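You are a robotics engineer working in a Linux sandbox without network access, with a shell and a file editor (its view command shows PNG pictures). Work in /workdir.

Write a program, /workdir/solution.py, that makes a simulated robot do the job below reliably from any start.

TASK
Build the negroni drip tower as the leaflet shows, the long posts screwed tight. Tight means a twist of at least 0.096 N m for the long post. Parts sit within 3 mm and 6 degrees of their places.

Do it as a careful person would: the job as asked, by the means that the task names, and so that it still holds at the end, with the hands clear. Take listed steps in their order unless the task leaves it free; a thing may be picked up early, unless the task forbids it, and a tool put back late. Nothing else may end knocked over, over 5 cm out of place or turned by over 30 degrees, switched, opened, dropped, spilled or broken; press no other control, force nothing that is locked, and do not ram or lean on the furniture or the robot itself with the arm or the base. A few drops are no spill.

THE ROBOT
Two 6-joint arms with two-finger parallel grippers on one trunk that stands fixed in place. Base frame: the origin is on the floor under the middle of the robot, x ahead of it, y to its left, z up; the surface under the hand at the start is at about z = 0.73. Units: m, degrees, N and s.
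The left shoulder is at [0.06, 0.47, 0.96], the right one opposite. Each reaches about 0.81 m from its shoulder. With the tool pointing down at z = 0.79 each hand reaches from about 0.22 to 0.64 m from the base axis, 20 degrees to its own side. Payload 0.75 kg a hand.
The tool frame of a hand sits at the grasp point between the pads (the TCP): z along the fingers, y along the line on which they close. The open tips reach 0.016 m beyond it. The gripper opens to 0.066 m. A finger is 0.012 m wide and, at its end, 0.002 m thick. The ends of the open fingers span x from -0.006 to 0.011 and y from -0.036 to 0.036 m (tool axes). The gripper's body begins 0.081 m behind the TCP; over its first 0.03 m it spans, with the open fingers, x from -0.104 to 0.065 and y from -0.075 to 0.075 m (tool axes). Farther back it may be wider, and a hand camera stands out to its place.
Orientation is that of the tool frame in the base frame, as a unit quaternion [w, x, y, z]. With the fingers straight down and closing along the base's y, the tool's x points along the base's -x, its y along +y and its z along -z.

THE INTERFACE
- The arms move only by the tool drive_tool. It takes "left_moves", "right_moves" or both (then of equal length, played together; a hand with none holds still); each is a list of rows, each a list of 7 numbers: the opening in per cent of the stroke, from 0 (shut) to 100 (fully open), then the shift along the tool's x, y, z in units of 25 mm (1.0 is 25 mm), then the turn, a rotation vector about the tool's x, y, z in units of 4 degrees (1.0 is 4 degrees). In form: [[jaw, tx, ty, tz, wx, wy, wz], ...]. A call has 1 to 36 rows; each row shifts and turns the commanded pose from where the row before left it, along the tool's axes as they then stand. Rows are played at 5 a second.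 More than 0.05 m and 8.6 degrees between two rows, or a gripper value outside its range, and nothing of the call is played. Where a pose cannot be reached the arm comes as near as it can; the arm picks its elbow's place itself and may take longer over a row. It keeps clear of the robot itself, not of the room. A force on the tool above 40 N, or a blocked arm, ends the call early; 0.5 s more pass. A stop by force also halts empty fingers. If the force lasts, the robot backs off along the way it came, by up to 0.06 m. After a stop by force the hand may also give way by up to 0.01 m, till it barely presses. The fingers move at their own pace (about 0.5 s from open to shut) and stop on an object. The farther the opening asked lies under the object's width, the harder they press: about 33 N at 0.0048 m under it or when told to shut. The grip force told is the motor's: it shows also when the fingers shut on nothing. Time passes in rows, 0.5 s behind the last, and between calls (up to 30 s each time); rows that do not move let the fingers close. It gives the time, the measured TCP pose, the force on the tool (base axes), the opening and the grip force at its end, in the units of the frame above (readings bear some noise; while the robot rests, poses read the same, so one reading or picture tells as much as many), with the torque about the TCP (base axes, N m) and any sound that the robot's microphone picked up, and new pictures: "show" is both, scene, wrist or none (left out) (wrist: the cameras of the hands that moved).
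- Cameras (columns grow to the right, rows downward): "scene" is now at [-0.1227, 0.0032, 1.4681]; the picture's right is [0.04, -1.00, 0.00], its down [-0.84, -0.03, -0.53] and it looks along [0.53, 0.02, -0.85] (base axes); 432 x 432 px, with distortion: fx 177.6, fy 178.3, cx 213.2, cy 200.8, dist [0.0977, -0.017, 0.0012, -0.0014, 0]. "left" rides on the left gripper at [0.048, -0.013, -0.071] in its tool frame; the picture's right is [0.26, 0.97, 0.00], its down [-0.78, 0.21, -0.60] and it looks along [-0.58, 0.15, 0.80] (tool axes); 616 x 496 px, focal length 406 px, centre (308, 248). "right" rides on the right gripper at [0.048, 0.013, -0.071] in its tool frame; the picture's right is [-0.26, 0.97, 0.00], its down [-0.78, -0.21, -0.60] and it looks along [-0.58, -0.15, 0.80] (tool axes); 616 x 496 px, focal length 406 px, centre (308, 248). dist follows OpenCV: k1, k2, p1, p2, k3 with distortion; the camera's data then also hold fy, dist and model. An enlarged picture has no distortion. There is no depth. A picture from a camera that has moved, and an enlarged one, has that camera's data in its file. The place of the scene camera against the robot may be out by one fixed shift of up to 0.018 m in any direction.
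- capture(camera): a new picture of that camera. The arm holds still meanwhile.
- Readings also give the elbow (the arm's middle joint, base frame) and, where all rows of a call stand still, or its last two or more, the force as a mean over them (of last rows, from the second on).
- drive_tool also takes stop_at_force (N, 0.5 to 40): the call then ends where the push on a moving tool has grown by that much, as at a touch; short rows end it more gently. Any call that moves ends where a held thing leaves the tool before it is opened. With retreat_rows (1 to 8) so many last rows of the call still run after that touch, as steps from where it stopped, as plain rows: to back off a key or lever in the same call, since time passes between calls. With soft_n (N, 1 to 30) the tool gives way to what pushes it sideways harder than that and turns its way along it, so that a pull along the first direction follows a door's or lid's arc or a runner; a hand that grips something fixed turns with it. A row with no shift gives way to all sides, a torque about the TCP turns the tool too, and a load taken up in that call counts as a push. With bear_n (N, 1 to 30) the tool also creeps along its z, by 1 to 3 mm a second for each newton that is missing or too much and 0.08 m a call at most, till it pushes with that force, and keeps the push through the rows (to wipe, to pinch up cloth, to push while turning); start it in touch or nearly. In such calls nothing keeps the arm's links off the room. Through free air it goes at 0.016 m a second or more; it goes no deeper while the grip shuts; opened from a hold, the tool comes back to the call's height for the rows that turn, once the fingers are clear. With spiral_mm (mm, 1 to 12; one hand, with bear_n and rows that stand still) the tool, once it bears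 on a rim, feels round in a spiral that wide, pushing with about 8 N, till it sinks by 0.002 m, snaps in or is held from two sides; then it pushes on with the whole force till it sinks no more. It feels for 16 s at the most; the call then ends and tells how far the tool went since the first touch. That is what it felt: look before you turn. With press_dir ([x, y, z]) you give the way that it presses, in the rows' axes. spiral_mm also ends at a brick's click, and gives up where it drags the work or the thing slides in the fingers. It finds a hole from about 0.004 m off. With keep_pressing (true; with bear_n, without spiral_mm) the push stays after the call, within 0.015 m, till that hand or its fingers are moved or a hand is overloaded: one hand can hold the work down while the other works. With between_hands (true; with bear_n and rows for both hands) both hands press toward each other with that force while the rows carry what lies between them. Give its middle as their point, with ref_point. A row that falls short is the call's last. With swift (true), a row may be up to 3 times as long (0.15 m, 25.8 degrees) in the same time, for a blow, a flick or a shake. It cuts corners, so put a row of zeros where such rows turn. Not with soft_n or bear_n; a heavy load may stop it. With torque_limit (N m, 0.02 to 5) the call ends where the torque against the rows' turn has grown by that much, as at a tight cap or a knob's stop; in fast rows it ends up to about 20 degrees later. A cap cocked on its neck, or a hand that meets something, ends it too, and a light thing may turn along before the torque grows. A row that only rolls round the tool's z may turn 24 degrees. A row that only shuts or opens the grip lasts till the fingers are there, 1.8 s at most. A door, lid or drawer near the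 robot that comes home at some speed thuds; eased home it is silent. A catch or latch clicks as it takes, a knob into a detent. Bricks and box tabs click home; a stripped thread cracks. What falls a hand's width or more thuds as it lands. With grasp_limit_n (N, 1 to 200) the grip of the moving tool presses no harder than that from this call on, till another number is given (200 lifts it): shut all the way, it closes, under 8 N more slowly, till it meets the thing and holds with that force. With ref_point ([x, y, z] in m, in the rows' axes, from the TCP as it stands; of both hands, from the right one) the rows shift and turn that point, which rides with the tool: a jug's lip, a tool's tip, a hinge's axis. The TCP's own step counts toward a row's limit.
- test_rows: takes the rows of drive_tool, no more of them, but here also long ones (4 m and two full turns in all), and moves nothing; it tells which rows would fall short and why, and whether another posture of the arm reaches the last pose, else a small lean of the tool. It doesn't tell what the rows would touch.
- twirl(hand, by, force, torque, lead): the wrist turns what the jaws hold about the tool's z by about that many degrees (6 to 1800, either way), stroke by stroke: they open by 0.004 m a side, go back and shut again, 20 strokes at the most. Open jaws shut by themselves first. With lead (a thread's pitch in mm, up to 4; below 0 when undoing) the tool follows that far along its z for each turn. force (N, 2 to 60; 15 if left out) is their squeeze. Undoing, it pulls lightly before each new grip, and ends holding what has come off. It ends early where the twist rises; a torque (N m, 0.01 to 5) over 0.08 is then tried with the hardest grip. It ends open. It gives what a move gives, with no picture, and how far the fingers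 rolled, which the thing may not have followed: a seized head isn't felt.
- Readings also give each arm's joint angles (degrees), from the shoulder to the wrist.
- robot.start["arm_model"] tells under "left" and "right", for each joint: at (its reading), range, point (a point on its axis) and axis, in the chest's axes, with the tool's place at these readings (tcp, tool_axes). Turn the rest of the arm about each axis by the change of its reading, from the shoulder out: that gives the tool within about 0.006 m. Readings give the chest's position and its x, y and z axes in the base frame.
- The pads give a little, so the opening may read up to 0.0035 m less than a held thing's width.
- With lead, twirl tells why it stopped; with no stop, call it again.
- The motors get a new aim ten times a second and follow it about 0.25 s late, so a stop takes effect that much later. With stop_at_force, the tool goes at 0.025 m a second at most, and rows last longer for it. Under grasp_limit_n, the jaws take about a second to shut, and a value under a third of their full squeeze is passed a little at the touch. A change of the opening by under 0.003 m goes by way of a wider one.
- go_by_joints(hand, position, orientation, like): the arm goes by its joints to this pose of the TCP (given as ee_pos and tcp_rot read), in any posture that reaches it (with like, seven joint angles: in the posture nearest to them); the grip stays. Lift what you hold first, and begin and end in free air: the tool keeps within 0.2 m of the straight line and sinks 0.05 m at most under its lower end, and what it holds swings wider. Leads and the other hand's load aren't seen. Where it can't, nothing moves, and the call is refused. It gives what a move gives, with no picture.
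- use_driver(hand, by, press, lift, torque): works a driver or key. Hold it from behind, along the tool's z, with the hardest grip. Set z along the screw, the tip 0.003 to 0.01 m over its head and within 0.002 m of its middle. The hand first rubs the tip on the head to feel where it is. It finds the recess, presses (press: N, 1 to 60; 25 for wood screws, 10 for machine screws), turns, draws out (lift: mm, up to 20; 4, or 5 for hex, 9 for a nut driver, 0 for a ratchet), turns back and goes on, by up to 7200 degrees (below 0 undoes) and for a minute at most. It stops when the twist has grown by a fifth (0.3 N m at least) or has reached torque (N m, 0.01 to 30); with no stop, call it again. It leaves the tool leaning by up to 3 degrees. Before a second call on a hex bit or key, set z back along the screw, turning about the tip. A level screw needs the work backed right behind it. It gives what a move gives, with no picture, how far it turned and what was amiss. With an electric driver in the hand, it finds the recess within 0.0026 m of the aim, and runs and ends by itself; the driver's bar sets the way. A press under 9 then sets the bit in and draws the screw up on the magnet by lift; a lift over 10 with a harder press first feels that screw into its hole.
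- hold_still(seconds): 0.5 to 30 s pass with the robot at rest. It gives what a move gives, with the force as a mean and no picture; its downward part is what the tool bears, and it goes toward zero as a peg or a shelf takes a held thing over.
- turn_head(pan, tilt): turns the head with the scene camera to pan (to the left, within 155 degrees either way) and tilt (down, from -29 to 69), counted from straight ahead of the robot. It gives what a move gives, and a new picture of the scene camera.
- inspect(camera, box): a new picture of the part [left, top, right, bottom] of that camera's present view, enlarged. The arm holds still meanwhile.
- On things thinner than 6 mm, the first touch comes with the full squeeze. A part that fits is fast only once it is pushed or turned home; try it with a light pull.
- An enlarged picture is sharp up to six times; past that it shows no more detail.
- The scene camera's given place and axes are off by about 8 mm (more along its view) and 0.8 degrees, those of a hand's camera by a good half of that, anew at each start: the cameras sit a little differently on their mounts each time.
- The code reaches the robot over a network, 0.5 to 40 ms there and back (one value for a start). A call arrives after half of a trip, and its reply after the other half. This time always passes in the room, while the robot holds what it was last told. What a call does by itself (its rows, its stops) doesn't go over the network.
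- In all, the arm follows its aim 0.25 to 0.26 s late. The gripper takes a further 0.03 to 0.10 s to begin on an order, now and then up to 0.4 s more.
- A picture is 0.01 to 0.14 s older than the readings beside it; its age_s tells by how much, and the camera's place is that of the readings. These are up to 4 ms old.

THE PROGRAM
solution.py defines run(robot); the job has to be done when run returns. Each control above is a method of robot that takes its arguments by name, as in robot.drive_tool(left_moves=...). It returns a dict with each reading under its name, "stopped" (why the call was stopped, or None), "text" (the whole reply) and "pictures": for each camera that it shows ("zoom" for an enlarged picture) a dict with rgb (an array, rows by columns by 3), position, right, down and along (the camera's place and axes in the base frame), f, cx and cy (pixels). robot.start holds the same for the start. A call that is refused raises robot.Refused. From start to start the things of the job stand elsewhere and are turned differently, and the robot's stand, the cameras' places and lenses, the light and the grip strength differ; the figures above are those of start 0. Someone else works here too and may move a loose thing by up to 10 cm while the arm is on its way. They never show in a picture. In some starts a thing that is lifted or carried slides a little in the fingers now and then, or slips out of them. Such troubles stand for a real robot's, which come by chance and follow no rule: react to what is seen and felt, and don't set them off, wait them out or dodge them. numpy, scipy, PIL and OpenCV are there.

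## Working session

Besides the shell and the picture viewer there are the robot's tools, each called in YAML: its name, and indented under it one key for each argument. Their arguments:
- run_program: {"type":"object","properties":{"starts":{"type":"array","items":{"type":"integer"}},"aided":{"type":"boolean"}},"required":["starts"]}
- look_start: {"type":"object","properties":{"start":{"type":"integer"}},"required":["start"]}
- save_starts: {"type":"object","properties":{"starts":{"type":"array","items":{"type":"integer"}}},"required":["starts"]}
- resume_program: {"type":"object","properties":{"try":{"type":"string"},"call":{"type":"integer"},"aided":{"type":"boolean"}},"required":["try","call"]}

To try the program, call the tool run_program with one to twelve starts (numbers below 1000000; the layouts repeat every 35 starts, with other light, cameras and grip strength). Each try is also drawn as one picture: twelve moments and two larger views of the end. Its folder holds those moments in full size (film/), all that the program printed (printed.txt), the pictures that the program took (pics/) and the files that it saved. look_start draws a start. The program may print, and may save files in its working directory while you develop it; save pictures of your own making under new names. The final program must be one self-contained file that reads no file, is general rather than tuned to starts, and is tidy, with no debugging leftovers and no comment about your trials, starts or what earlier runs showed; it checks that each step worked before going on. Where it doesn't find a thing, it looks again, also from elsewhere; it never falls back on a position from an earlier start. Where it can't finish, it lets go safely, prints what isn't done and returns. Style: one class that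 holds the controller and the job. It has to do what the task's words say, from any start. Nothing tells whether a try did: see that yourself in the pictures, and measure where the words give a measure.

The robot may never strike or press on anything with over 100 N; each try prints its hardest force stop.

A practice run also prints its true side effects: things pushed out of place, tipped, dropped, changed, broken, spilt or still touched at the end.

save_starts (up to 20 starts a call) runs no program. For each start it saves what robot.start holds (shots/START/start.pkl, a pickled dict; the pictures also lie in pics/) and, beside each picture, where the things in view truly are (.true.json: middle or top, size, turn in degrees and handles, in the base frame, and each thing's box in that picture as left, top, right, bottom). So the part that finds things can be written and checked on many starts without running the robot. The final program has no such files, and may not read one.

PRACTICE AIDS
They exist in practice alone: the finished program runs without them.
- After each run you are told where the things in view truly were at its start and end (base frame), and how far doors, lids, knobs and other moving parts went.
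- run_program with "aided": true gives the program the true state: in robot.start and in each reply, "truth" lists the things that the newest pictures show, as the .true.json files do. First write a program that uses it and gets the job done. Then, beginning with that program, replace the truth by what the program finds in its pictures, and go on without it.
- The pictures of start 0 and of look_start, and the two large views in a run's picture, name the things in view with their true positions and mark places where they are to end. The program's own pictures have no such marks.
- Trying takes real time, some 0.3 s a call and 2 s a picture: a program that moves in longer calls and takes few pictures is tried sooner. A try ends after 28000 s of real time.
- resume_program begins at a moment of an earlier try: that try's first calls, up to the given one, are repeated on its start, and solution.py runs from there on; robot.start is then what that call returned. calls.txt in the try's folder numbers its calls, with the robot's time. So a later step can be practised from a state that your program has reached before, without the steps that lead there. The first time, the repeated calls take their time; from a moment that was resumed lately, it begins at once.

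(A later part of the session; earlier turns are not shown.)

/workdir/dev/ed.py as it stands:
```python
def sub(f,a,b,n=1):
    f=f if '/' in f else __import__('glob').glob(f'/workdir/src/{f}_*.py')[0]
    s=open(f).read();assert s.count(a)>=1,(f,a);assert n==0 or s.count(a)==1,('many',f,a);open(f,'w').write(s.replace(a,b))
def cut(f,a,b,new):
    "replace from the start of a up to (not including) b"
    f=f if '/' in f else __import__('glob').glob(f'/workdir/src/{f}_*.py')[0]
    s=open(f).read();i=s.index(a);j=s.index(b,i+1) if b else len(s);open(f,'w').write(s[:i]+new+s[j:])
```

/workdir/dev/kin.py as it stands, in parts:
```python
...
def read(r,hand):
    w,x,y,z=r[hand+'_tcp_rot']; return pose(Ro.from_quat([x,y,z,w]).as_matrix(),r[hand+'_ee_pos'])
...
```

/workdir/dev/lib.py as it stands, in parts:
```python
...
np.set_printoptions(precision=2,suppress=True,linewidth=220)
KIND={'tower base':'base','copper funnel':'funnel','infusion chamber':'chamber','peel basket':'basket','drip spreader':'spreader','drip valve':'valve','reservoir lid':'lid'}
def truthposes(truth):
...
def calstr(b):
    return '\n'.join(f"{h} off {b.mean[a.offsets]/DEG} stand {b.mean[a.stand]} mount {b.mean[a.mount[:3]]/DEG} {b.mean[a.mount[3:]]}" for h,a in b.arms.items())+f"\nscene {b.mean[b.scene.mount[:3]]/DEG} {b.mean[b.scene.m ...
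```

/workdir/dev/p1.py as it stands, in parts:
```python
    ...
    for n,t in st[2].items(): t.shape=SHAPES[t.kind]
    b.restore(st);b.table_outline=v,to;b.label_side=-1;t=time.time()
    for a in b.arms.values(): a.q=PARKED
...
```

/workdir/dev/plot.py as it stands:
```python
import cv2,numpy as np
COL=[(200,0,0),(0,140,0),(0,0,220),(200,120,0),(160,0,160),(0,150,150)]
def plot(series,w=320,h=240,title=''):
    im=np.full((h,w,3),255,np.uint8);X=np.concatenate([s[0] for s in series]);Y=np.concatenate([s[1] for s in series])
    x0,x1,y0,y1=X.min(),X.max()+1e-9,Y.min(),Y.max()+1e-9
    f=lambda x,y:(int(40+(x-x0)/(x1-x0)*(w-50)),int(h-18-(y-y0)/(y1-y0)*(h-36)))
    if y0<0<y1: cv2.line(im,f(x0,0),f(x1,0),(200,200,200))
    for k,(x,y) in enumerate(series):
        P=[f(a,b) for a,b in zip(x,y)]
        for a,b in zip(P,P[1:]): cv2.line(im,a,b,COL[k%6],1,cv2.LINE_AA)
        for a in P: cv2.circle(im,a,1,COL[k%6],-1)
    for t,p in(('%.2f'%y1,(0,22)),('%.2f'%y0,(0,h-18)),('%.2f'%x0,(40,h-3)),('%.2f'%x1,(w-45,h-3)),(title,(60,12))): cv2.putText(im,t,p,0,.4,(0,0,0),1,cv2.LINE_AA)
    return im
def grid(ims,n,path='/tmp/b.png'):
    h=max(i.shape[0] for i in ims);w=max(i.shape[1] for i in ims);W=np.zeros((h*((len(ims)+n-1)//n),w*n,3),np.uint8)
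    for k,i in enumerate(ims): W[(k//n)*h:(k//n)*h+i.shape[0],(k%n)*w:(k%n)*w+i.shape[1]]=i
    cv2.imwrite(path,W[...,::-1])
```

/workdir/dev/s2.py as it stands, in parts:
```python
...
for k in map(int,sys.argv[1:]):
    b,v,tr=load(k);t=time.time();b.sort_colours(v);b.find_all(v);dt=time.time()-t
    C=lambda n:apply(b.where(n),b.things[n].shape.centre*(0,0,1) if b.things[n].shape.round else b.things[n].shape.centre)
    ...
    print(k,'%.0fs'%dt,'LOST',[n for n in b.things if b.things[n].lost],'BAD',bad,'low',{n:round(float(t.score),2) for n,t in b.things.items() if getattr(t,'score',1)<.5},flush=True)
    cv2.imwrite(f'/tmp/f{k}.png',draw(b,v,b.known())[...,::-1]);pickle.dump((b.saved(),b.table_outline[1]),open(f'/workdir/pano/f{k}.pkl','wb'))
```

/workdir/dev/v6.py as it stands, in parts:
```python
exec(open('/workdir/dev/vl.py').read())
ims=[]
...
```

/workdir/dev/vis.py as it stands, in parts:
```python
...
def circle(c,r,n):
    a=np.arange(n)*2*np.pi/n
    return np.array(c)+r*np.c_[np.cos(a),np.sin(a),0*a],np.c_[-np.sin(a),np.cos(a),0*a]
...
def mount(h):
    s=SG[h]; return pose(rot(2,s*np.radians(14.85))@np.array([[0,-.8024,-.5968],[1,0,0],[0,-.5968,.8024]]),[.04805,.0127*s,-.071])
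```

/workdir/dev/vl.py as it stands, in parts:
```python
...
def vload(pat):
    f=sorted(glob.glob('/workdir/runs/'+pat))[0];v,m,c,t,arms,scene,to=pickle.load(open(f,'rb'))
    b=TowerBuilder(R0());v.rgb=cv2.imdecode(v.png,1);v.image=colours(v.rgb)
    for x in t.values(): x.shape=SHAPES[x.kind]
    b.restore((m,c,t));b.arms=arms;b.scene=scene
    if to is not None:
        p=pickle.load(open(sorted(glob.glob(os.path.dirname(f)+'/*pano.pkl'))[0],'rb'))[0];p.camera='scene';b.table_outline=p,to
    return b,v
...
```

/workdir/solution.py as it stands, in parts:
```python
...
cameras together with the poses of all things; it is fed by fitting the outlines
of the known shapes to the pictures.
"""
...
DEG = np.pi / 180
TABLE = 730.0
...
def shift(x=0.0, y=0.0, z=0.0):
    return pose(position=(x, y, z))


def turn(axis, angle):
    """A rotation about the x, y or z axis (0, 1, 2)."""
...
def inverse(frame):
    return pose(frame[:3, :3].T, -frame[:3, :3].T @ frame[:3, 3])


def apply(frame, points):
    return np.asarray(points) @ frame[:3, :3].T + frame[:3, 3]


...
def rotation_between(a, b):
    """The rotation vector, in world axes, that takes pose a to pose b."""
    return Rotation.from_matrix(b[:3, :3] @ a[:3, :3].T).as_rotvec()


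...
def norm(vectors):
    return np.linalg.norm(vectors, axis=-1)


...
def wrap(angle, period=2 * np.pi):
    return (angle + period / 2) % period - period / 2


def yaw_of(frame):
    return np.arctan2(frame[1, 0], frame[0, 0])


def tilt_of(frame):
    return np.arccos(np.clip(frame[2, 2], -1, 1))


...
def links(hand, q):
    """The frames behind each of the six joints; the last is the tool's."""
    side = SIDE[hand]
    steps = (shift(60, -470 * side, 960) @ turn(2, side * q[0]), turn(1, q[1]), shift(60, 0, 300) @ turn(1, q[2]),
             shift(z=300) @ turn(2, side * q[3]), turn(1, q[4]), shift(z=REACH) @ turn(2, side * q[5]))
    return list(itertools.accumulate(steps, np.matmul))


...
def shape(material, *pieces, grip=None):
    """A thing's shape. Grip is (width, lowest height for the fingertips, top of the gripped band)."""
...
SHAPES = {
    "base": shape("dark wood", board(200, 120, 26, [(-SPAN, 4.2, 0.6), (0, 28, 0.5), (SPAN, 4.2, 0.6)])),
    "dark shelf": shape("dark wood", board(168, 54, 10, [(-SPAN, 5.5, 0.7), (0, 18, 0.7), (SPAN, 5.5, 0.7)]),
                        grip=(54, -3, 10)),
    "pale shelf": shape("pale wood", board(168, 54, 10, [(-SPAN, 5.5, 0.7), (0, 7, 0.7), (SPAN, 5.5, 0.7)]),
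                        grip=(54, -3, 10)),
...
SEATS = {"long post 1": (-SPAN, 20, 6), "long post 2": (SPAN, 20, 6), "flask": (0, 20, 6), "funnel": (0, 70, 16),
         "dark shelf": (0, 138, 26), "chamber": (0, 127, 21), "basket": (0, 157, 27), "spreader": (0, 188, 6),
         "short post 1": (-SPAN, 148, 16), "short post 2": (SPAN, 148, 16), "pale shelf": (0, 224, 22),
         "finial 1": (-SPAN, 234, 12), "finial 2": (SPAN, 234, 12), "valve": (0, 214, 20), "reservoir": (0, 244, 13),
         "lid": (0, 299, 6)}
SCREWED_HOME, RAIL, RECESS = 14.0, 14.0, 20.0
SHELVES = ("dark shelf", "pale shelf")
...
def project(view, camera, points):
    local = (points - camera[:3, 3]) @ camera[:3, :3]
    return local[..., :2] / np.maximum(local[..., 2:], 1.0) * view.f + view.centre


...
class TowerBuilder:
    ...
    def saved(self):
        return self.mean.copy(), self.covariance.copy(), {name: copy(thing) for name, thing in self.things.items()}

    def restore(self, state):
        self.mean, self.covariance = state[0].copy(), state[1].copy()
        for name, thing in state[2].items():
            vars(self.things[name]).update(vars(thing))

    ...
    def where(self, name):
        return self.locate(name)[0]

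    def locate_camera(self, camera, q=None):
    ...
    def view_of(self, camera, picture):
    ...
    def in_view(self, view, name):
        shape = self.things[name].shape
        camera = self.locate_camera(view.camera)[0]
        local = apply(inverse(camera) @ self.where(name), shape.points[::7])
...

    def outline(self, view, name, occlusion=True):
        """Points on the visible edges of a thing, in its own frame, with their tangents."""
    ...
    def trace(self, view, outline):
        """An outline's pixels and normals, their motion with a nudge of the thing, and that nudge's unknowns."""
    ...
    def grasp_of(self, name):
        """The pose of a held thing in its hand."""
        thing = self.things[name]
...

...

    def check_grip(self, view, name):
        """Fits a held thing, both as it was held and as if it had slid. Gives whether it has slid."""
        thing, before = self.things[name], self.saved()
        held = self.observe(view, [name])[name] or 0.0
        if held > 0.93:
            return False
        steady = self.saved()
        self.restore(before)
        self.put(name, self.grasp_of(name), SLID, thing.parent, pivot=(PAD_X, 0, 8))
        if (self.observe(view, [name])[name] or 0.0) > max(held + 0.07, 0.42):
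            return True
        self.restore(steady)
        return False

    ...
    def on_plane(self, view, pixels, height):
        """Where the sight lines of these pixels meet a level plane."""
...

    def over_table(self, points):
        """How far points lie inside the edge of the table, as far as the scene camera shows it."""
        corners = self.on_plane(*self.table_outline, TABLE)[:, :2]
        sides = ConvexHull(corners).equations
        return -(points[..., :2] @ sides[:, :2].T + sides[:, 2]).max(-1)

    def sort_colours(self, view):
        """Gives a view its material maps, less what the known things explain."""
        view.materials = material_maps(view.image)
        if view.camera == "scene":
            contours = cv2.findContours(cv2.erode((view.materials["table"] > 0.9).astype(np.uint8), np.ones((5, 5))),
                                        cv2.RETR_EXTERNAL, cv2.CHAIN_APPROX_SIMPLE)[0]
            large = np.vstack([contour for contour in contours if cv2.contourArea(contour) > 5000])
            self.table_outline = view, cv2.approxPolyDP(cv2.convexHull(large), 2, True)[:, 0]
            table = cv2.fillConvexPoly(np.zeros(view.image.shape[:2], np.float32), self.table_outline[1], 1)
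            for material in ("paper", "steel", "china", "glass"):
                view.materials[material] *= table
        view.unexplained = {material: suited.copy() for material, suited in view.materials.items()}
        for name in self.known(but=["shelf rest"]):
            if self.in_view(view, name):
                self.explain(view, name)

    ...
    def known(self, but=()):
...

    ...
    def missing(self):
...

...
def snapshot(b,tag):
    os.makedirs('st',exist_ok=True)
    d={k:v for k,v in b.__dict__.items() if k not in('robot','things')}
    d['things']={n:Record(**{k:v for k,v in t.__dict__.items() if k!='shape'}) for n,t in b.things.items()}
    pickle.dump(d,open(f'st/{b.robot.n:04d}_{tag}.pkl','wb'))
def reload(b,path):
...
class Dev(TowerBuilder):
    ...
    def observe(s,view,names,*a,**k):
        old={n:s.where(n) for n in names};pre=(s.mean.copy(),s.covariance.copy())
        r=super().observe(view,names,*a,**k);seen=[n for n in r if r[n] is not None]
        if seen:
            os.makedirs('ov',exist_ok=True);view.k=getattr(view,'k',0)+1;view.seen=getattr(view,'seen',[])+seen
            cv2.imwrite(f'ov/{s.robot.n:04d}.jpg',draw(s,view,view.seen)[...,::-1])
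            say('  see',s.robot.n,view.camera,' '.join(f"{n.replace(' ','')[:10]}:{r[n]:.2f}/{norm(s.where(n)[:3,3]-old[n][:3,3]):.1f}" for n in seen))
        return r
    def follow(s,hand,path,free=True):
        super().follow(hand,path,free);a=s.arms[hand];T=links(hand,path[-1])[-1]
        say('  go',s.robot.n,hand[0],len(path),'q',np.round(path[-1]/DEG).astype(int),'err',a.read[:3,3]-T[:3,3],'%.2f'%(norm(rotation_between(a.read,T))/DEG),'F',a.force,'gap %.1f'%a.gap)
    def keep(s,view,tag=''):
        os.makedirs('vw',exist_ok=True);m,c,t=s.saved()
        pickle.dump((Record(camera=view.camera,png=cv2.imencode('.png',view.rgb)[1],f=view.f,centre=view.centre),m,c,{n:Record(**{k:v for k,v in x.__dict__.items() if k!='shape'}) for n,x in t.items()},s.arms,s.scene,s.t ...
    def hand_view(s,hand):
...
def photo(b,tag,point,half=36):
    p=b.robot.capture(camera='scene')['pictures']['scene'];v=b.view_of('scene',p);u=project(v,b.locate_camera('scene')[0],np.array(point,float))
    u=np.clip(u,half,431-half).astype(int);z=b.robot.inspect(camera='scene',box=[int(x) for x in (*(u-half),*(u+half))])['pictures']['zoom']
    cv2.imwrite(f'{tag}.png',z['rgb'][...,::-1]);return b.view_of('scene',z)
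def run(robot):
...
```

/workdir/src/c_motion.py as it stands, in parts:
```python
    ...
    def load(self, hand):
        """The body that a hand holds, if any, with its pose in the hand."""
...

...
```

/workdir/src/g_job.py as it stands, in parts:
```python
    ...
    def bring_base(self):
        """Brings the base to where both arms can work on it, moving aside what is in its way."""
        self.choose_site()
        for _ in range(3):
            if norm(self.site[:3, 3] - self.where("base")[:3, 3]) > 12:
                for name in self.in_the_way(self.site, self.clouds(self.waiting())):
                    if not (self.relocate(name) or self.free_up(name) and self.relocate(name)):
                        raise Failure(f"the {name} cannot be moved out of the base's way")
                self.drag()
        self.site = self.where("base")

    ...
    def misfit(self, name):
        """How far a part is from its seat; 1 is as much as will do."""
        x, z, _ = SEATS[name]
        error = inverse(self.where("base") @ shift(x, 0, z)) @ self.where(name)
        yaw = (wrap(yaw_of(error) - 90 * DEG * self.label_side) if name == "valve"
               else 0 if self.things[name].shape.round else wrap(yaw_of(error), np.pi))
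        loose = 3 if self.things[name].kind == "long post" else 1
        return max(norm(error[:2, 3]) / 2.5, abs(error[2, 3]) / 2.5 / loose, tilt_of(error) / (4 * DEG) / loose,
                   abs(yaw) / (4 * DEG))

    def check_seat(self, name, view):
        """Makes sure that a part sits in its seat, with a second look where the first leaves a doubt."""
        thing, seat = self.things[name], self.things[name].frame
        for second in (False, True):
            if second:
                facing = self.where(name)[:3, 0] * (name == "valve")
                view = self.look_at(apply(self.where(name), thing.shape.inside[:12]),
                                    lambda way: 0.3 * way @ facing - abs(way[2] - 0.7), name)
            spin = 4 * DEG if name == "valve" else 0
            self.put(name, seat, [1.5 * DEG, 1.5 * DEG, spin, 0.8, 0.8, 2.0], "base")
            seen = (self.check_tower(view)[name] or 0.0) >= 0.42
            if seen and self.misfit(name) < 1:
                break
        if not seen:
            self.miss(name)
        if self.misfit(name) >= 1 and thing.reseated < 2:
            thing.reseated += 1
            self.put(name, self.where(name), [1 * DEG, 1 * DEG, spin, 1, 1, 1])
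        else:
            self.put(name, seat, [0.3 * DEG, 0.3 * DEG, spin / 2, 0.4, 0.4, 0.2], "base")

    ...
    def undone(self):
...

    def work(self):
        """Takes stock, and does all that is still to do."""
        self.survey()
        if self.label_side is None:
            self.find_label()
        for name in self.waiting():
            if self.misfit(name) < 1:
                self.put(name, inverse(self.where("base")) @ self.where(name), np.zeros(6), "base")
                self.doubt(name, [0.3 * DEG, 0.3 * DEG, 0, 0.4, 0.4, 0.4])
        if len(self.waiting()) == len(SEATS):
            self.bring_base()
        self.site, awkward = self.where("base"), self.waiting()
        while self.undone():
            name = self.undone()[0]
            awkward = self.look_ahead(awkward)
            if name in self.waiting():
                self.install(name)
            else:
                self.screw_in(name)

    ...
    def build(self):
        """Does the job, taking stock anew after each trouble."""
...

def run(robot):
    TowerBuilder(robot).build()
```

```bash
cd /workdir && grep -n "on_plane\|table_outline" src/*.py dev/hooks.py dev/vl.py | cut -c1-150; python3 - <<'E'
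import json,glob
t=json.load(open(sorted(glob.glob('/workdir/shots/0/pics/*scene*true.json'))[0]))
for k,v in t.items(): print(k,str(v)[:700])
E
cat dev/vl.py dev/ov.py
```

```text
src/b_sight.py:126:        self.table_outline = self.site = self.label_side = None
src/e_survey.py:32:    def on_plane(self, view, pixels, height):
src/e_survey.py:40:        corners = self.on_plane(*self.table_outline, TABLE)[:, :2]
src/e_survey.py:51:            self.table_outline = view, cv2.approxPolyDP(cv2.convexHull(large), 2, True)[:, 0]
src/e_survey.py:52:            table = cv2.fillConvexPoly(np.zeros(view.image.shape[:2], np.float32), self.table_outline[1], 1)
dev/hooks.py:54:        pickle.dump((Record(camera=view.camera,png=cv2.imencode('.png',view.rgb)[1],f=view.f,centre=view.centre),m,c,{n:Record(**{k:v 
dev/vl.py:11:        p=pickle.load(open(sorted(glob.glob(os.path.dirname(f)+'/*pano.pkl'))[0],'rb'))[0];p.camera='scene';b.table_outline=p,to
time_s 0.0
things [{'name': 'tower base', 'centre': [0.473, 0.101, 0.743], 'size': [0.2, 0.12, 0.026], 'yaw': -85.0, 'tilt': 0, 'foot_top_z': [0.73, 0.756], 'box': [181, 167, 222, 189]}, {'name': 'short post', 'centre': [0.631, 0.309, 0.801], 'size': [0.021, 0.021, 0.098], 'yaw': -54.0, 'tilt': 0, 'foot_top_z': [0.752, 0.85], 'box': [161, 138, 169, 155]}, {'name': 'short post', 'centre': [0.666, 0.26, 0.801], 'size': [0.021, 0.021, 0.098], 'yaw': -54.0, 'tilt': 0, 'foot_top_z': [0.752, 0.85], 'box': [172, 135, 178, 151]}, {'name': 'finial', 'centre': [0.61, -0.011, 0.743], 'size': [0.018, 0.018, 0.026], 'yaw': -127.0, 'tilt': 0, 'foot_top_z': [0.73, 0.756]}, {'name': 'dark shelf', 'centre': [0.347, 0.346, 0.7
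import sys;sys.path.insert(0,'/workdir/dev')
exec(open('/workdir/dev/lib.py').read())
class R0:
    def __init__(s): s.start=pickle.load(open('/workdir/shots/0/start.pkl','rb'))
def vload(pat):
    f=sorted(glob.glob('/workdir/runs/'+pat))[0];v,m,c,t,arms,scene,to=pickle.load(open(f,'rb'))
    b=TowerBuilder(R0());v.rgb=cv2.imdecode(v.png,1);v.image=colours(v.rgb)
    for x in t.values(): x.shape=SHAPES[x.kind]
    b.restore((m,c,t));b.arms=arms;b.scene=scene
    if to is not None:
        p=pickle.load(open(sorted(glob.glob(os.path.dirname(f)+'/*pano.pkl'))[0],'rb'))[0];p.camera='scene';b.table_outline=p,to
    return b,v
import os
def ps(T): return f"[{T[0,3]:.1f} {T[1,3]:.1f} {T[2,3]:.1f} y{yaw_of(T)/DEG:.0f} t{tilt_of(T)/DEG:.1f}]"
def crop(b,v,im,name,half=130,zoom=1):
    u=project(v,b.locate_camera(v.camera)[0],apply(b.where(name),b.things[name].shape.centre))*zoom
    return cv2.getRectSubPix(im,(2*half,2*half),tuple(map(float,u)))
import sys,glob
sys.path.insert(0,'/workdir/dev')
from plot import *
d=glob.glob(f'/workdir/runs/{sys.argv[1]}*')[0];ims=[]
for k in sys.argv[2:]:
    im=cv2.imread(f'{d}/ov/{int(k):04d}.jpg')[...,::-1].copy();cv2.putText(im,k,(5,18),0,.6,(255,255,0),2);ims.append(im)
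grid(ims,3)
```

```bash
cd /workdir && cat > /tmp/e.py <<'E'
exec(open('/workdir/dev/ed.py').read())
cut('e','    def on_plane(','    def sort_colours(','''    def over_table(self, points):
        """How far points lie inside the edge of the table, as far as the scene camera shows it."""
        camera = self.locate_camera("scene")[0]
        rays = self.table_rays @ camera[:3, :3].T
        corners = camera[:3, 3] + rays * (TABLE - camera[2, 3]) / np.minimum(rays[:, 2:], -1e-3)
        sides = ConvexHull(corners[:, :2]).equations
        return -(points[..., :2] @ sides[:, :2].T + sides[:, 2]).max(-1)

''')
sub('e','''            self.table_outline = view, cv2.approxPolyDP(cv2.convexHull(large), 2, True)[:, 0]
            table = cv2.fillConvexPoly(np.zeros(view.image.shape[:2], np.float32), self.table_outline[1], 1)
''','''            corners = cv2.approxPolyDP(cv2.convexHull(large), 2, True)[:, 0]
            self.table_rays = np.c_[(corners - view.centre) / view.f, np.ones(len(corners))]
            table = cv2.fillConvexPoly(np.zeros(view.image.shape[:2], np.float32), corners, 1)
''')
sub('b','self.table_outline =','self.table_rays =')
sub('/workdir/dev/vl.py','''    if to is not None:
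        p=pickle.load(open(sorted(glob.glob(os.path.dirname(f)+'/*pano.pkl'))[0],'rb'))[0];p.camera='scene';b.table_outline=p,to
''','''    b.table_rays=to;b.label_side=-1
''')
for f in 'p1 p2 p3'.split(): sub(f'/workdir/dev/{f}.py','b.table_outline=v,to','b.table_rays=np.c_[(to-v.centre)/v.f,np.ones(len(to))] if to.shape[1]==2 else to')
sub('/workdir/dev/s2.py','b.table_outline[1]','b.table_rays')
E
python3 /tmp/e.py
cat > dev/hooks.py <<'E'


# ======== dev hooks
import pickle,time,traceback,os
cv2.setNumThreads(1)
np.set_printoptions(precision=2,suppress=True,linewidth=220)
KIND={'tower base':'base','copper funnel':'funnel','infusion chamber':'chamber','peel basket':'basket','drip spreader':'spreader','drip valve':'valve','reservoir lid':'lid'}
LOG=open('log.txt','w')
def say(*a):
    print(*a,file=LOG,flush=True)
class Spy:
    def __init__(s,r):
        s.r=r;s.start=r.start;s.Refused=r.Refused;s.n=0;s.last=r.start;s.truth=[];s.note(r.start);s.pics=0
    def note(s,rep):
        for t in rep.get('truth') or ():
            t=dict(t,kind=KIND.get(t['name'],t['name']),c=1e3*np.array(t['centre']),n=s.n)
            twin=t['kind'] in('finial','long post','short post')
            old=[o for o in s.truth if o['kind']==t['kind']]
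            if twin and len(old)==2: old=[min(old,key=lambda o:(o['n']==s.n,norm(o['c']-t['c'])>3,o['n'],norm(o['c']-t['c'])))]
            elif twin: old=[o for o in old if norm(o['c']-t['c'])<3]
            s.truth=[o for o in s.truth if not any(o is x for x in old)]+[t]
    def __getattr__(s,k):
        f=getattr(s.r,k)
        def g(**kw):
            rep=f(**kw);s.n+=1;s.last=rep;s.pics+=bool(rep.get('pictures'))
            extra=[l for l in rep['text'].split('\n') if not l.startswith(('left_','right_','chest','head','time_s'))]
            if rep.get('stopped') or any(w in ' '.join(extra) for w in('sound','heard','short','thud','crack')): say('  CALL',s.n,k,'|',rep.get('stopped'),'|',' | '.join(extra)[:400])
            s.note(rep)
            return rep
        return g
def draw(b,view,names,gamma=.7,zoom=1):
    im=cv2.resize((255*(view.rgb/255.)**gamma).astype(np.uint8),None,fx=zoom,fy=zoom,interpolation=cv2.INTER_CUBIC)
    for n in names:
        o=b.outline(view,n)
        if len(o.points)==0: continue
        for u,bd in zip(b.trace(view,o).pixels,o.looks): cv2.circle(im,tuple(((u+.5)*zoom*16-8).astype(int)),11,[(0,255,255),(255,0,255),(255,255,0)][bd],-1,cv2.LINE_AA,4)
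    return im
def calstr(b):
    return '\n'.join(f"{h} off {b.mean[a.offsets]/DEG} stand {b.mean[a.stand]} mount {b.mean[a.mount[:3]]/DEG} {b.mean[a.mount[3:]]}" for h,a in b.arms.items())+f"\nscene {b.mean[b.scene.mount[:3]]/DEG} {b.mean[b.scene.mount[3:]]}"
def ps(T): return f"[{T[0,3]:.1f} {T[1,3]:.1f} {T[2,3]:.1f} y{yaw_of(T)/DEG:.0f} t{tilt_of(T)/DEG:.1f}]"
def middle(b,n):
    f=b.things[n].shape;return apply(b.where(n),f.centre*(0,0,1) if f.round else f.centre)
def versus(b,n):
    c=middle(b,n);ts=[t for t in b.robot.truth if t['kind']==b.things[n].kind]
    if not ts: return f'{n} {ps(b.where(n))}'
    t=min(ts,key=lambda t:norm(t['c']-c));y=f" dyaw{wrap(yaw_of(b.where(n))-t['yaw']*DEG,np.pi)/DEG:.1f}" if n=='valve' or not b.things[n].shape.round else ''
    return f"{n} {np.round(c).astype(int)} err{np.round(c-t['c']).astype(int)} t{tilt_of(b.where(n))/DEG:.0f}/{t['tilt']}{y}"+(' (old)' if t['n']<b.robot.n-1 else '')+(' LOST' if b.things[n].lost else '')
def snapshot(b,tag):
    os.makedirs('st',exist_ok=True)
    d={k:v for k,v in b.__dict__.items() if k not in('robot','things')}
    d['things']={n:Record(**{k:v for k,v in t.__dict__.items() if k!='shape'}) for n,t in b.things.items()}
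    pickle.dump(d,open(f'st/{b.robot.n:04d}_{tag}.pkl','wb'))
def reload(b,path):
    import glob;path=glob.glob('/workdir/runs/'+path)[0];b.robot.n=int(os.path.basename(path)[:4])
    d=pickle.load(open(path,'rb'));b.__dict__.update(d)
    for t in b.things.values(): t.shape=SHAPES[t.kind]
class Dev(TowerBuilder):
    def observe(s,view,names,*a,**k):
        old={n:s.where(n) for n in names}
        r=super().observe(view,names,*a,**k);seen=[n for n in r if r[n] is not None]
        if seen:
            say('  see',s.robot.n,view.camera,' '.join(f"{n.replace(' ','')[:10]}:{r[n]:.2f}/{norm(s.where(n)[:3,3]-old[n][:3,3]):.1f}" for n in seen))
        return r
    def follow(s,hand,path,free=True):
        super().follow(hand,path,free);a=s.arms[hand];T=links(hand,path[-1])[-1]
        say('  go',s.robot.n,hand[0],len(path),'q',np.round(path[-1]/DEG).astype(int),'err',a.read[:3,3]-T[:3,3],'%.2f'%(norm(rotation_between(a.read,T))/DEG),'F',a.force,'gap %.1f'%a.gap)
    def keep(s,view,tag=''):
        os.makedirs('vw',exist_ok=True);m,c,t=s.saved()
        pickle.dump((Record(camera=view.camera,png=cv2.imencode('.jpg',view.rgb[...,::-1],[1,97,cv2.IMWRITE_JPEG_SAMPLING_FACTOR,0x111111])[1],jpg=True,f=view.f,centre=view.centre),m,c.astype(np.float32),{n:Record(**{k:v for k,v in x.__dict__.items() if k!='shape'}) for n,x in t.items()},s.arms,s.scene,s.table_rays),open(f'vw/{s.robot.n:04d}{tag}.pkl','wb'))
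    def drive(s,hand,commands,**k):
        if getattr(Dev,'pending',None): s.keep_after()
        return super().drive(hand,commands,**k)
    def keep_after(s):
        n,Dev.pending=Dev.pending,None;m,c,t=s.saved()
        pickle.dump((m,{n:Record(**{k:v for k,v in x.__dict__.items() if k!='shape'}) for n,x in t.items()}),open(f'vw/after{n:04d}.pkl','wb'))
    def hand_view(s,hand):
        v=super().hand_view(hand);s.keep(v);Dev.pending=s.robot.n;return v
    def panorama(s):
        v=super().panorama();s.keep(v,'_pano');Dev.pending=s.robot.n;return v
    def roll(s,hand,angle,sink=0.0):
        r=super().roll(hand,angle,sink);say('  go roll %.0f twist %.3f sq %.0f'%(angle/DEG,r,s.arms[hand].squeeze));return r
def traced(name,snap=False):
    f=getattr(TowerBuilder,name)
    def g(s,*a,**k):
        if snap: snapshot(s,name)
        t=time.process_time();args=[x for x in a if isinstance(x,(str,int,float))];ind='' if snap else '  '
        if snap: say(f'{name}{args} call {s.robot.n} t={s.robot.last.get("time_s")} cpu={t:.0f}')
        try: r=f(s,*a,**k)
        except (Failure,s.robot.Refused) as e:
            if not getattr(e,'told',0): say(f'!! call {s.robot.n} {name}{args}',type(e).__name__,e,[x.name for x in traceback.extract_tb(e.__traceback__) if x.name!='g']);e.told=1
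            raise
        if name=='pick': say('  held',a[1],'tilt',round(180-tilt_of(a[2])/DEG),'gap %.1f'%s.arms[a[1]].gap)
        elif name=='examine': say('  ex',s.robot.n,versus(s,a[0]))
        elif name=='check_seat': say('  seat',s.robot.n,versus(s,a[0]))
        elif name=='drag': say('  dragged',versus(s,'base'),'site',ps(s.site))
        elif name=='choose_site': say('  site',ps(s.where('base')),ps(s.site))
        elif name=='find_label': say('  label',s.label_side,versus(s,'base'))
        elif name=='misfit':
            if r<5: say('  misfit',a[0],'%.2f'%r,ps(inverse(s.where('base')@shift(SEATS[a[0]][0],0,SEATS[a[0]][1]))@s.where(a[0])))
        elif name=='check_grip':
            if r: say('  slid',s.robot.n,a[1],ps(inverse(s.grasp_of(a[1]))))
        elif name=='lower': say('  lower',s.robot.n,a[0],'%.1f'%r)
        elif name=='find_all': say('  find_all',s.robot.n,'missing',s.missing())
        return r
    setattr(Dev,name,g)
for _n in 'work withdraw relocate drag install screw_in put_down scan'.split(): traced(_n,True)
for _n in 'check_grip lower pick examine check_seat choose_site find_label misfit find_all'.split(): traced(_n)

def photo(b,tag,point,half=36):
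    p=b.robot.capture(camera='scene')['pictures']['scene'];v=b.view_of('scene',p);u=project(v,b.locate_camera('scene')[0],np.array(point,float))
    u=np.clip(u,half,431-half).astype(int);z=b.robot.inspect(camera='scene',box=[int(x) for x in (*(u-half),*(u+half))])['pictures']['zoom']
    cv2.imwrite(f'{tag}.png',z['rgb'][...,::-1]);return b.view_of('scene',z)
def finish(b,t0):
    snapshot(b,'end');say('END calls',b.robot.n,'pics',b.robot.pics,'cpu %.0f'%time.process_time(),'wall %.0f'%(time.time()-t0),'undone',b.undone())
    photo(b,'tower',b.where('base')[:3,3]+(0,0,150),62)
    B=[t for t in b.robot.truth if t['kind']=='base']
    if B:
        F=shift(*B[0]['c']-(0,0,13))@turn(2,B[0]['yaw']*DEG);out=[]
        for t in b.robot.truth:
            ns=[n for n in SEATS if b.things[n].kind==t['kind']]
            if ns:
                e=min((apply(inverse(F),t['c'])-(SEATS[n][0],0,SCREWED_HOME*(t['kind']=='long post') or SEATS[n][1])-b.things[n].shape.centre*(0,0,1) for n in ns),key=norm)
                y=wrap((t['yaw']-B[0]['yaw']-90*(t['kind']=='valve'))*DEG,np.pi)/DEG if t['kind'] in('valve',*SHELVES) else 0
                if norm(e)>1.6 or t['tilt']>1 or abs(y)>1.5: out.append(f"{t['kind']}{np.round(e).astype(int)} t{t['tilt']} y{y:.0f}"+'(old)'*(t['n']<b.robot.n-2))
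        say('OFF',out)
E
python3 - <<'E'
s=open('/workdir/dev/vl.py').read()
s=s.replace("v.rgb=cv2.imdecode(v.png,1);","v.rgb=cv2.imdecode(v.png,1);v.rgb=v.rgb[...,::-1].copy() if getattr(v,'jpg',0) else v.rgb;c=c.astype(float);")
s=s.replace("    return b,v\n","""    if after:
        m,t=pickle.load(open(os.path.dirname(f)+'/after'+os.path.basename(f)[:4]+'.pkl','rb'))
        for x in t.values(): x.shape=SHAPES[x.kind]
        b.restore((m,c,t))
    return b,v
""").replace("def vload(pat):","def vload(pat,after=False):")
open('/workdir/dev/vl.py','w').write(s)
open('/workdir/dev/ov.py','w').write('''# ov.py RUN_START call[b] ... : overlays after (or b: before) the fit -> /tmp/b.png
exec(open('/workdir/dev/vl.py').read())
from plot import grid
ims=[]
for k in sys.argv[2:]:
    b,v=vload(f"{sys.argv[1]}/vw/{int(k.rstrip('br')):04d}*.pkl",k[-1] not in 'br')
    im=draw(b,v,[n for n in b.known() if b.in_view(v,n) and k[-1]!='r']);cv2.putText(im,k,(5,18),0,.6,(255,255,0),2);ims.append(im)
grid(ims,3 if len(ims)!=4 else 2)
''')
E
cat > dev/j1.py <<'E'
def run(robot):
    b=Dev(Spy(robot));t0=time.time()
    try: b.build()
    except Exception: say(traceback.format_exc());print(traceback.format_exc()[-400:])
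    finish(b,t0)
E
python3 - <<'E'
s=open('/workdir/src/g_job.py').read();i=s.index('\n\ndef run(robot)')
open('/workdir/src/g_job.py','w').write(s[:i]);open('/workdir/src/z_run.py','w').write(s[i:])
E
cat dev/lib.py dev/plot.py; dev/mk.sh j1.py; python3 -m pyflakes solution.py 2>&1 | head; df -h /workdir | tail -1; du -sh runs
```

```text
import glob,pickle,sys,time,json
for _f in sorted(glob.glob('/workdir/src/[a-z]_*.py')): pass
exec(compile(''.join(open(f).read() for f in sorted(glob.glob('/workdir/src/[a-y]_*.py'))),'/tmp/all.py','exec'))
open('/tmp/all.py','w').write(''.join(open(f).read() for f in sorted(glob.glob('/workdir/src/[a-y]_*.py'))))
from plot import grid,plot
np.set_printoptions(precision=2,suppress=True,linewidth=220)
KIND={'tower base':'base','copper funnel':'funnel','infusion chamber':'chamber','peel basket':'basket','drip spreader':'spreader','drip valve':'valve','reservoir lid':'lid'}
def truthposes(truth):
    out={};n={}
    for t in truth:
        k=KIND.get(t['name'],t['name'])
        if k not in SHAPES: continue
        name=k
        if k in('long post','short post','finial'): n[k]=n.get(k,0)+1;name=f'{k} {n[k]}'
        T=shift(t['centre'][0]*1e3,t['centre'][1]*1e3,t['foot_top_z'][0]*1e3)@turn(2,t['yaw']*DEG)
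        if k=='valve': T=T@turn(2,-np.pi/2)@shift(-5.5)
        out[name]=T
    return out
def draw(b,view,names,gamma=.7,zoom=1):
    im=cv2.resize((255*(view.rgb/255.)**gamma).astype(np.uint8),None,fx=zoom,fy=zoom,interpolation=cv2.INTER_CUBIC)
    for n in names:
        o=b.outline(view,n)
        if len(o.points)==0: continue
        for u,bd in zip(b.trace(view,o).pixels,o.looks): cv2.circle(im,tuple(((u+.5)*zoom*16-8).astype(int)),13,[(0,255,255),(255,0,255),(255,255,0)][bd],-1,cv2.LINE_AA,4)
    return im
def calstr(b):
    return '\n'.join(f"{h} off {b.mean[a.offsets]/DEG} stand {b.mean[a.stand]} mount {b.mean[a.mount[:3]]/DEG} {b.mean[a.mount[3:]]}" for h,a in b.arms.items())+f"\nscene {b.mean[b.scene.mount[:3]]/DEG} {b.mean[b.scene.mount[3:]]}"
import cv2,numpy as np
COL=[(200,0,0),(0,140,0),(0,0,220),(200,120,0),(160,0,160),(0,150,150)]
def plot(series,w=320,h=240,title=''):
    im=np.full((h,w,3),255,np.uint8);X=np.concatenate([s[0] for s in series]);Y=np.concatenate([s[1] for s in series])
    x0,x1,y0,y1=X.min(),X.max()+1e-9,Y.min(),Y.max()+1e-9
    f=lambda x,y:(int(40+(x-x0)/(x1-x0)*(w-50)),int(h-18-(y-y0)/(y1-y0)*(h-36)))
    if y0<0<y1: cv2.line(im,f(x0,0),f(x1,0),(200,200,200))
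    for k,(x,y) in enumerate(series):
        P=[f(a,b) for a,b in zip(x,y)]
        for a,b in zip(P,P[1:]): cv2.line(im,a,b,COL[k%6],1,cv2.LINE_AA)
        for a in P: cv2.circle(im,a,1,COL[k%6],-1)
    for t,p in(('%.2f'%y1,(0,22)),('%.2f'%y0,(0,h-18)),('%.2f'%x0,(40,h-3)),('%.2f'%x1,(w-45,h-3)),(title,(60,12))): cv2.putText(im,t,p,0,.4,(0,0,0),1,cv2.LINE_AA)
    return im
def grid(ims,n,path='/tmp/b.png'):
    h=max(i.shape[0] for i in ims);w=max(i.shape[1] for i in ims);W=np.zeros((h*((len(ims)+n-1)//n),w*n,3),np.uint8)
    for k,i in enumerate(ims): W[(k//n)*h:(k//n)*h+i.shape[0],(k%n)*w:(k%n)*w+i.shape[1]]=i
    cv2.imwrite(path,W[...,::-1])
python3.13: No module named pyflakes
/dev/vda        252G  4.2G   77G   6% /
2.4G	runs
```

```bash
cd /workdir && cat > dev/lint.py <<'E'
import ast,sys,glob,builtins,re
src=''.join(open(f).read() for f in sorted(glob.glob('/workdir/src/[a-z]_*.py')));T=ast.parse(src)
stored={n.id for n in ast.walk(T) if isinstance(n,ast.Name) and isinstance(n.ctx,ast.Store)}|{n.name for n in ast.walk(T) if isinstance(n,(ast.FunctionDef,ast.ClassDef))}|{n.arg for n in ast.walk(T) if isinstance(n,ast.arg)}|{(a.asname or a.name) for n in ast.walk(T) if isinstance(n,(ast.Import,ast.ImportFrom)) for a in n.names}|{n.name for n in ast.walk(T) if isinstance(n,ast.ExceptHandler)}
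loaded={n.id for n in ast.walk(T) if isinstance(n,ast.Name) and isinstance(n.ctx,ast.Load)}
print('undefined',loaded-stored-set(dir(builtins)))
attrs={n.attr for n in ast.walk(T) if isinstance(n,ast.Attribute) and isinstance(n.ctx,ast.Load)}
C=[n for n in T.body if isinstance(n,ast.ClassDef)][-1];M={n.name for n in C.body if isinstance(n,ast.FunctionDef)}
selfs=lambda ctx:{n.attr for n in ast.walk(T) if isinstance(n,ast.Attribute) and isinstance(n.value,ast.Name) and n.value.id=='self' and isinstance(n.ctx,ctx)}
print('no attr',selfs(ast.Load)-M-selfs(ast.Store),'unused methods',M-attrs-{'__init__'})
top={n.name for n in T.body if isinstance(n,ast.FunctionDef)}|{x.id for n in T.body if isinstance(n,ast.Assign) for x in ast.walk(n) if isinstance(x,ast.Name) and isinstance(x.ctx,ast.Store)}
print('unused top',top-loaded-{'run'},'lines',src.count('\n'),'long',sum(len(l)>130 for l in src.split('\n')))
E
python3 dev/lint.py; rm -rf runs/016* runs/017* runs/015* runs/005* ; du -sh runs
```

```text
undefined set()
no attr set() unused methods set()
unused top set() lines 2013 long 1
2.2G	runs
```

run_program:
  starts: [0,5]
  aided: true

```text
start 0: the program ran to its end; ended at 1561 s after 796 calls; force stops 0; side effects: none; picture: runs/022_start0/film.png
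truly, at the start (base frame, m): tower base middle [0.473, 0.101, 0.743], turned -85.0 degrees; short post middle [0.631, 0.309, 0.801], turned -54.0 degrees; short post middle [0.666, 0.26, 0.801], turned -54.0 degrees; finial middle [0.61, -0.011, 0.743], turned -127.0 degrees; dark shelf middle [0.347, 0.346, 0.749], turned -74.0 degrees; pale shelf middle [0.443, 0.374, 0.749], turned -74.0 degrees; flask middle [0.365, -0.161, 0.763], turned -113.0 degrees; copper funnel middle [0.337, 0.087, 0.746], turned 45.0 degrees; infusion chamber middle [0.458, -0.154, 0.758], turned -106.0 degrees; peel basket middle [0.343, -0.08, 0.748], turned 8.0 degrees; drip spreader middle [0.593, 0.09, 0.738], turned -141.0 degrees; drip valve middle [0.317, -0.379, 0.751], turned 86.0 degrees; reservoir middle [0.61, 0.1, 0.775], turned -167.0 degrees; reservoir lid middle [0.469, -0.413, 0.743], turned 72.0 degrees; long post middle [0.562, 0.406, 0.815], turned 126.0 degrees; long post middle [0.597, 0.358, 0.815], turned 126.0 degrees
truly, at the end (base frame, m): tower base middle [0.332, 0.075, 0.743], turned -76.0 degrees; short post middle [0.348, 0.011, 0.927], turned -106.0 degrees; short post middle [0.317, 0.139, 0.927], turned -63.0 degrees; finial middle [0.61, -0.011, 0.743], turned -127.0 degrees; dark shelf middle [0.332, 0.075, 0.873], turned -76.0 degrees; pale shelf middle [0.332, 0.074, 0.959], turned -76.0 degrees; flask middle [0.332, 0.075, 0.783], turned 152.0 degrees; copper funnel middle [0.332, 0.074, 0.816], turned 73.0 degrees; infusion chamber middle [0.332, 0.074, 0.886], turned -122.0 degrees; peel basket middle [0.332, 0.074, 0.905], turned -84.0 degrees; drip spreader middle [0.333, 0.073, 0.925], turned -165.0 degrees; drip valve middle [0.317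, -0.379, 0.751], turned 86.0 degrees; reservoir middle [0.479, 0.583, 0.76], turned -16.0 degrees; reservoir lid middle [0.469, -0.413, 0.743], turned 72.0 degrees; long post middle [0.348, 0.011, 0.819], turned 88.0 degrees; long post middle [0.317, 0.139, 0.819], turned 89.0 degrees
Not done: finial 1, finial 2, valve, reservoir, lid (there is no way to bring the finial 1 to its place)

start 5: the program ran to its end; ended at 3116 s after 2008 calls; force stops 0; side effects: none; picture: runs/022_start5/film.png
truly, at the start (base frame, m): tower base middle [0.475, 0.049, 0.743], turned -89.0 degrees; short post middle [0.668, 0.222, 0.801], turned -85.0 degrees; short post middle [0.673, 0.162, 0.801], turned -85.0 degrees; dark shelf middle [0.407, 0.344, 0.749], turned -84.0 degrees; pale shelf middle [0.506, 0.355, 0.749], turned -84.0 degrees; flask middle [0.339, -0.041, 0.763], turned -59.0 degrees; copper funnel middle [0.527, -0.089, 0.746], turned 136.0 degrees; infusion chamber middle [0.295, -0.344, 0.758], turned 83.0 degrees; peel basket middle [0.298, -0.133, 0.748], turned -106.0 degrees; drip spreader middle [0.6, -0.405, 0.737], turned 174.0 degrees; drip valve middle [0.423, -0.255, 0.751], turned 74.0 degrees; reservoir middle [0.415, -0.137, 0.76], turned 88.0 degrees; reservoir lid middle [0.444, -0.419, 0.743], turned 163.0 degrees; long post middle [0.658, 0.341, 0.815], turned 95.0 degrees; long post middle [0.663, 0.281, 0.815], turned 95.0 degrees; shelf rest middle [0.457, 0.35, 0.737], turned -84.0 degrees
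truly, at the end (base frame, m): tower base middle [0.307, -0.009, 0.743], turned -97.0 degrees; short post middle [0.668, 0.222, 0.801], turned -85.0 degrees; short post middle [0.673, 0.162, 0.801], turned -85.0 degrees; dark shelf middle [0.308, -0.009, 0.873], turned -97.0 degrees; pale shelf middle [0.506, 0.355, 0.749], turned -84.0 degrees; flask middle [0.308, -0.008, 0.783], turned -21.0 degrees; copper funnel middle [0.308, -0.007, 0.816], turned 38.0 degrees; infusion chamber middle [0.509, -0.492, 0.758], turned 110.0 degrees; peel basket middle [0.298, -0.133, 0.748], turned -106.0 degrees; drip spreader middle [0.6, -0.405, 0.737], turned 174.0 degrees; drip valve middle [0.423, -0.255, 0.751], turned 74.0 degrees; reservoir middle [0.415, -0.137, 0.76], turned 88.0 degrees; reservoir lid middle [0.444, -0.419, 0.743], turned 163.0 degrees; long post middle [0.299, -0.074, 0.819], turned 37.0 degrees; long post middle [0.315, 0.057, 0.819], turned 52.0 degrees; valve block middle [0.43, -0.33, 0.744], turned -90.0 degrees
Not done: chamber, basket, spreader, short post 1, short post 2, pale shelf, finial 1, finial 2, valve, reservoir, lid (the chamber does not go into its place)
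```

```bash
cd /workdir; cat > dev/lg.sh <<'E'
#!/bin/bash
grep -v "^  go\|^  see" /workdir/runs/$1*/log.txt | cut -c1-${2:-170}
E
chmod +x dev/lg.sh; dev/lg.sh 022_start0 | awk '!/^work|^withdraw|^scan|find_all|^relocate.*finial|^install.*finial 1|no way/ || ++c<14'
```

```text
work[] call 0 t=0.0 cpu=0
  find_all 16 missing []
  ex 43 lid [ 462 -427  743] err[ -7 -14   0] t0/0
  ex 45 valve [ 304 -391  751] err[-13 -12   0] t0/0 dyaw68.4
  ex 47 flask [ 360 -172  763] err[ -5 -11   0] t0/0
  ex 49 chamber [ 453 -167  758] err[ -5 -13   0] t0/0
  ex 51 basket [338 -91 749] err[ -5 -11   1] t0/0
  ex 53 finial 1 [608 -25 743] err[ -2 -14   0] t0/0
  ex 58 spreader [590  76 738] err[ -3 -14   0] t1/0
  ex 60 funnel [334  76 746] err[ -3 -11   0] t0/0
  ex 62 reservoir [609  86 774] err[ -1 -14  -1] t0/0
  ex 64 finial 2 [342 142 743] err[ -1 -10   0] t0/0
  find_all 64 missing []
scan[] call 64 t=216.0 cpu=43
  label 1 base [471  89 743] err[ -2 -12   0] t0/0 dyaw-0.6
  site [471.0 88.7 729.9 y94 t0.0] [302.0 52.0 729.9 y94 t0.0]
relocate['funnel'] call 72 t=253.2 cpu=48
  held left tilt 0 gap 29.2
  lower 89 funnel -1.3
relocate['finial 2'] call 92 t=305.7 cpu=49
  held left tilt 0 gap 16.8
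  slid 101 finial 2 [2.0 -1.5 22.4 y135 t178.6]
  lower 105 finial 2 -1.9
drag[] call 108 t=338.9 cpu=52
  dragged base [308  56 743] err[ -3 -10   0] t0/0 dyaw-0.7 site [302.0 52.0 729.9 y94 t0.0]
relocate['finial 1'] call 126 t=378.8 cpu=55
install['long post 1'] call 126 t=378.8 cpu=61
  held left tilt 0 gap 19.6
  slid 140 long post 1 [-0.2 -1.0 103.1 y45 t179.2]
  lower 149 long post 1 0.4
  misfit long post 1 0.23 [0.6 0.2 0.3 y-15 t0.1]
  misfit long post 1 0.23 [0.6 0.2 0.3 y-15 t0.1]
  seat 152 long post 1 [316 -11 825] err[ -3 -11   1] t0/0
relocate['finial 1'] call 152 t=425.8 cpu=62
screw_in['long post 1'] call 152 t=425.8 cpu=66
  CALL 200 drive_tool | stopped in row 12 (right hand): the held thing left the tool; the commanded pose is now the measured one | right joints allow a turn about the too
!! call 200 screw_in['long post 1'] Failure the right arm was stopped: stopped in row 12 (right hand): the held thing left the tool; the commanded pose is now the measure
withdraw[] call 200 t=525.4 cpu=68
work[] call 206 t=541.5 cpu=68
  find_all 217 missing []
  find_all 217 missing []
scan[] call 217 t=None cpu=71
relocate['finial 1'] call 217 t=None cpu=73
screw_in['long post 1'] call 217 t=None cpu=77
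  CALL 235 drive_tool | stopped in row 13 (left hand): the held thing left the tool; the commanded pose is now the measured one | left joints allow a turn about the tool'
!! call 235 screw_in['long post 1'] Failure the left arm was stopped: stopped in row 13 (left hand): the held thing left the tool; the commanded pose is now the measured 
screw_in['long post 1'] call 252 t=None cpu=88
  CALL 270 drive_tool | stopped in row 12 (right hand): the held thing left the tool; the commanded pose is now the measured one | right joints allow a turn about the too
!! call 270 screw_in['long post 1'] Failure the right arm was stopped: stopped in row 12 (right hand): the held thing left the tool; the commanded pose is now the measure
screw_in['long post 1'] call 287 t=None cpu=100
install['long post 2'] call 321 t=734.3 cpu=105
!! call 321 pick['long post 2', 'left'] Failure no free way for the left arm ['pick', 'travel', 'route']
install['long post 2'] call 337 t=None cpu=117
  held left tilt 0 gap 19.4
  slid 347 long post 2 [1.5 1.3 103.3 y45 t179.4]
  lower 356 long post 2 -0.2
  misfit long post 2 0.02 [-0.0 0.0 0.1 y-15 t0.1]
  misfit long post 2 0.02 [-0.0 0.0 0.1 y-15 t0.1]
  seat 359 long post 2 [316 128 825] err[ -1 -10   1] t0/0
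screw_in['long post 2'] call 359 t=806.5 cpu=122
install['flask'] call 408 t=891.7 cpu=127
  held right tilt 40 gap 51.8
  slid 421 flask [-0.7 2.1 33.6 y-74 t139.6]
  lower 432 flask -0.1
  misfit flask 0.34 [0.8 -0.3 -0.3 y165 t0.6]
  misfit flask 0.34 [0.8 -0.3 -0.3 y165 t0.6]
  seat 435 flask [329  64 783] err[ -3 -12   0] t0/0
install['funnel'] call 435 t=953.5 cpu=134
  held left tilt 0 gap 29.2
  lower 458 funnel -0.5
  misfit funnel 0.56 [-0.5 -0.3 -1.4 y-75 t0.4]
  misfit funnel 0.56 [-0.5 -0.3 -1.4 y-75 t0.4]
  seat 461 funnel [330  64 816] err[ -2 -10   0] t0/0
install['dark shelf'] call 461 t=1011.1 cpu=140
  held left tilt 0 gap 52.9
  lower 482 dark shelf -0.1
  misfit dark shelf 0.14 [0.3 -0.2 0.2 y0 t0.5]
  misfit dark shelf 0.14 [0.3 -0.2 0.2 y0 t0.5]
  seat 485 dark shelf [330  64 873] err[ -2 -12   0] t0/0 dyaw-0.9
install['chamber'] call 485 t=1061.9 cpu=145
  held right tilt 20 gap 46.9
  lower 510 chamber -0.1
  misfit chamber 0.40 [0.2 -1.0 -0.6 y-120 t0.6]
  misfit chamber 0.40 [0.2 -1.0 -0.6 y-120 t0.6]
  seat 513 chamber [329  63 886] err[ -3 -11   0] t0/0
install['basket'] call 513 t=1119.9 cpu=150
  held right tilt 20 gap 45.4
  lower 532 basket -1.4
  misfit basket 0.71 [0.9 -0.0 -1.8 y165 t1.8]
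  misfit basket 0.71 [0.9 -0.0 -1.8 y165 t1.8]
  seat 535 basket [329  64 906] err[ -3 -11   1] t0/0
install['spreader'] call 535 t=1165.4 cpu=156
relocate['reservoir'] call 535 t=1165.4 cpu=156
  held left tilt 30 gap 51.4
  lower 553 reservoir -1.0
  held left tilt 30 gap 45.1
  lower 575 spreader -0.5
  misfit spreader 0.18 [-0.2 -0.2 0.5 y-135 t0.4]
  misfit spreader 0.18 [-0.2 -0.2 0.5 y-135 t0.4]
  seat 578 spreader [330  63 926] err[ -3 -11   1] t0/0
install['short post 1'] call 578 t=1259.3 cpu=162
  held left tilt 20 gap 19.7
  lower 597 short post 1 13.3
  lower 608 short post 1 13.5
  slid 619 short post 1 [-1.1 -1.2 44.1 y45 t157.2]
  lower 619 short post 1 14.4
  slid 628 short post 1 [-0.9 -1.0 44.1 y45 t155.9]
  lower 628 short post 1 0.5
  misfit short post 1 0.20 [-0.1 -0.5 0.2 y-30 t0.6]
  misfit short post 1 0.20 [-0.1 -0.5 0.2 y-30 t0.6]
  seat 631 short post 1 [345  -1 927] err[ -3 -12   0] t0/0
install['short post 2'] call 631 t=1330.0 cpu=169
  held left tilt 30 gap 19.6
  slid 654 short post 2 [-0.9 -0.6 42.7 y30 t146.5]
  lower 654 short post 2 1.0
  misfit short post 2 0.41 [0.9 -0.5 0.2 y15 t0.5]
  misfit short post 2 0.41 [0.9 -0.5 0.2 y15 t0.5]
  seat 657 short post 2 [316 127 927] err[ -1 -12   0] t0/0
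install['pale shelf'] call 657 t=1379.1 cpu=174
  held left tilt 0 gap 53.0
  lower 678 pale shelf 0.6
  misfit pale shelf 0.25 [0.2 -0.0 0.6 y-0 t0.5]
  misfit pale shelf 0.25 [0.2 -0.0 0.6 y-0 t0.5]
  seat 681 pale shelf [331  63 959] err[ -1 -11   0] t0/0 dyaw-0.9
END calls 794 pics 289 cpu 280 wall 1191 undone ['finial 1', 'finial 2', 'valve', 'reservoir', 'lid']
OFF ['finial[-309  255 -234] t0 y0', 'finial[  85  249 -234] t0 y0', 'spreader[2 0 0] t0 y0', 'valve[ 437 -124 -214] t0 y72', 'reservoir[-457  266 -244] t0 y0', 'lid[ 507
```

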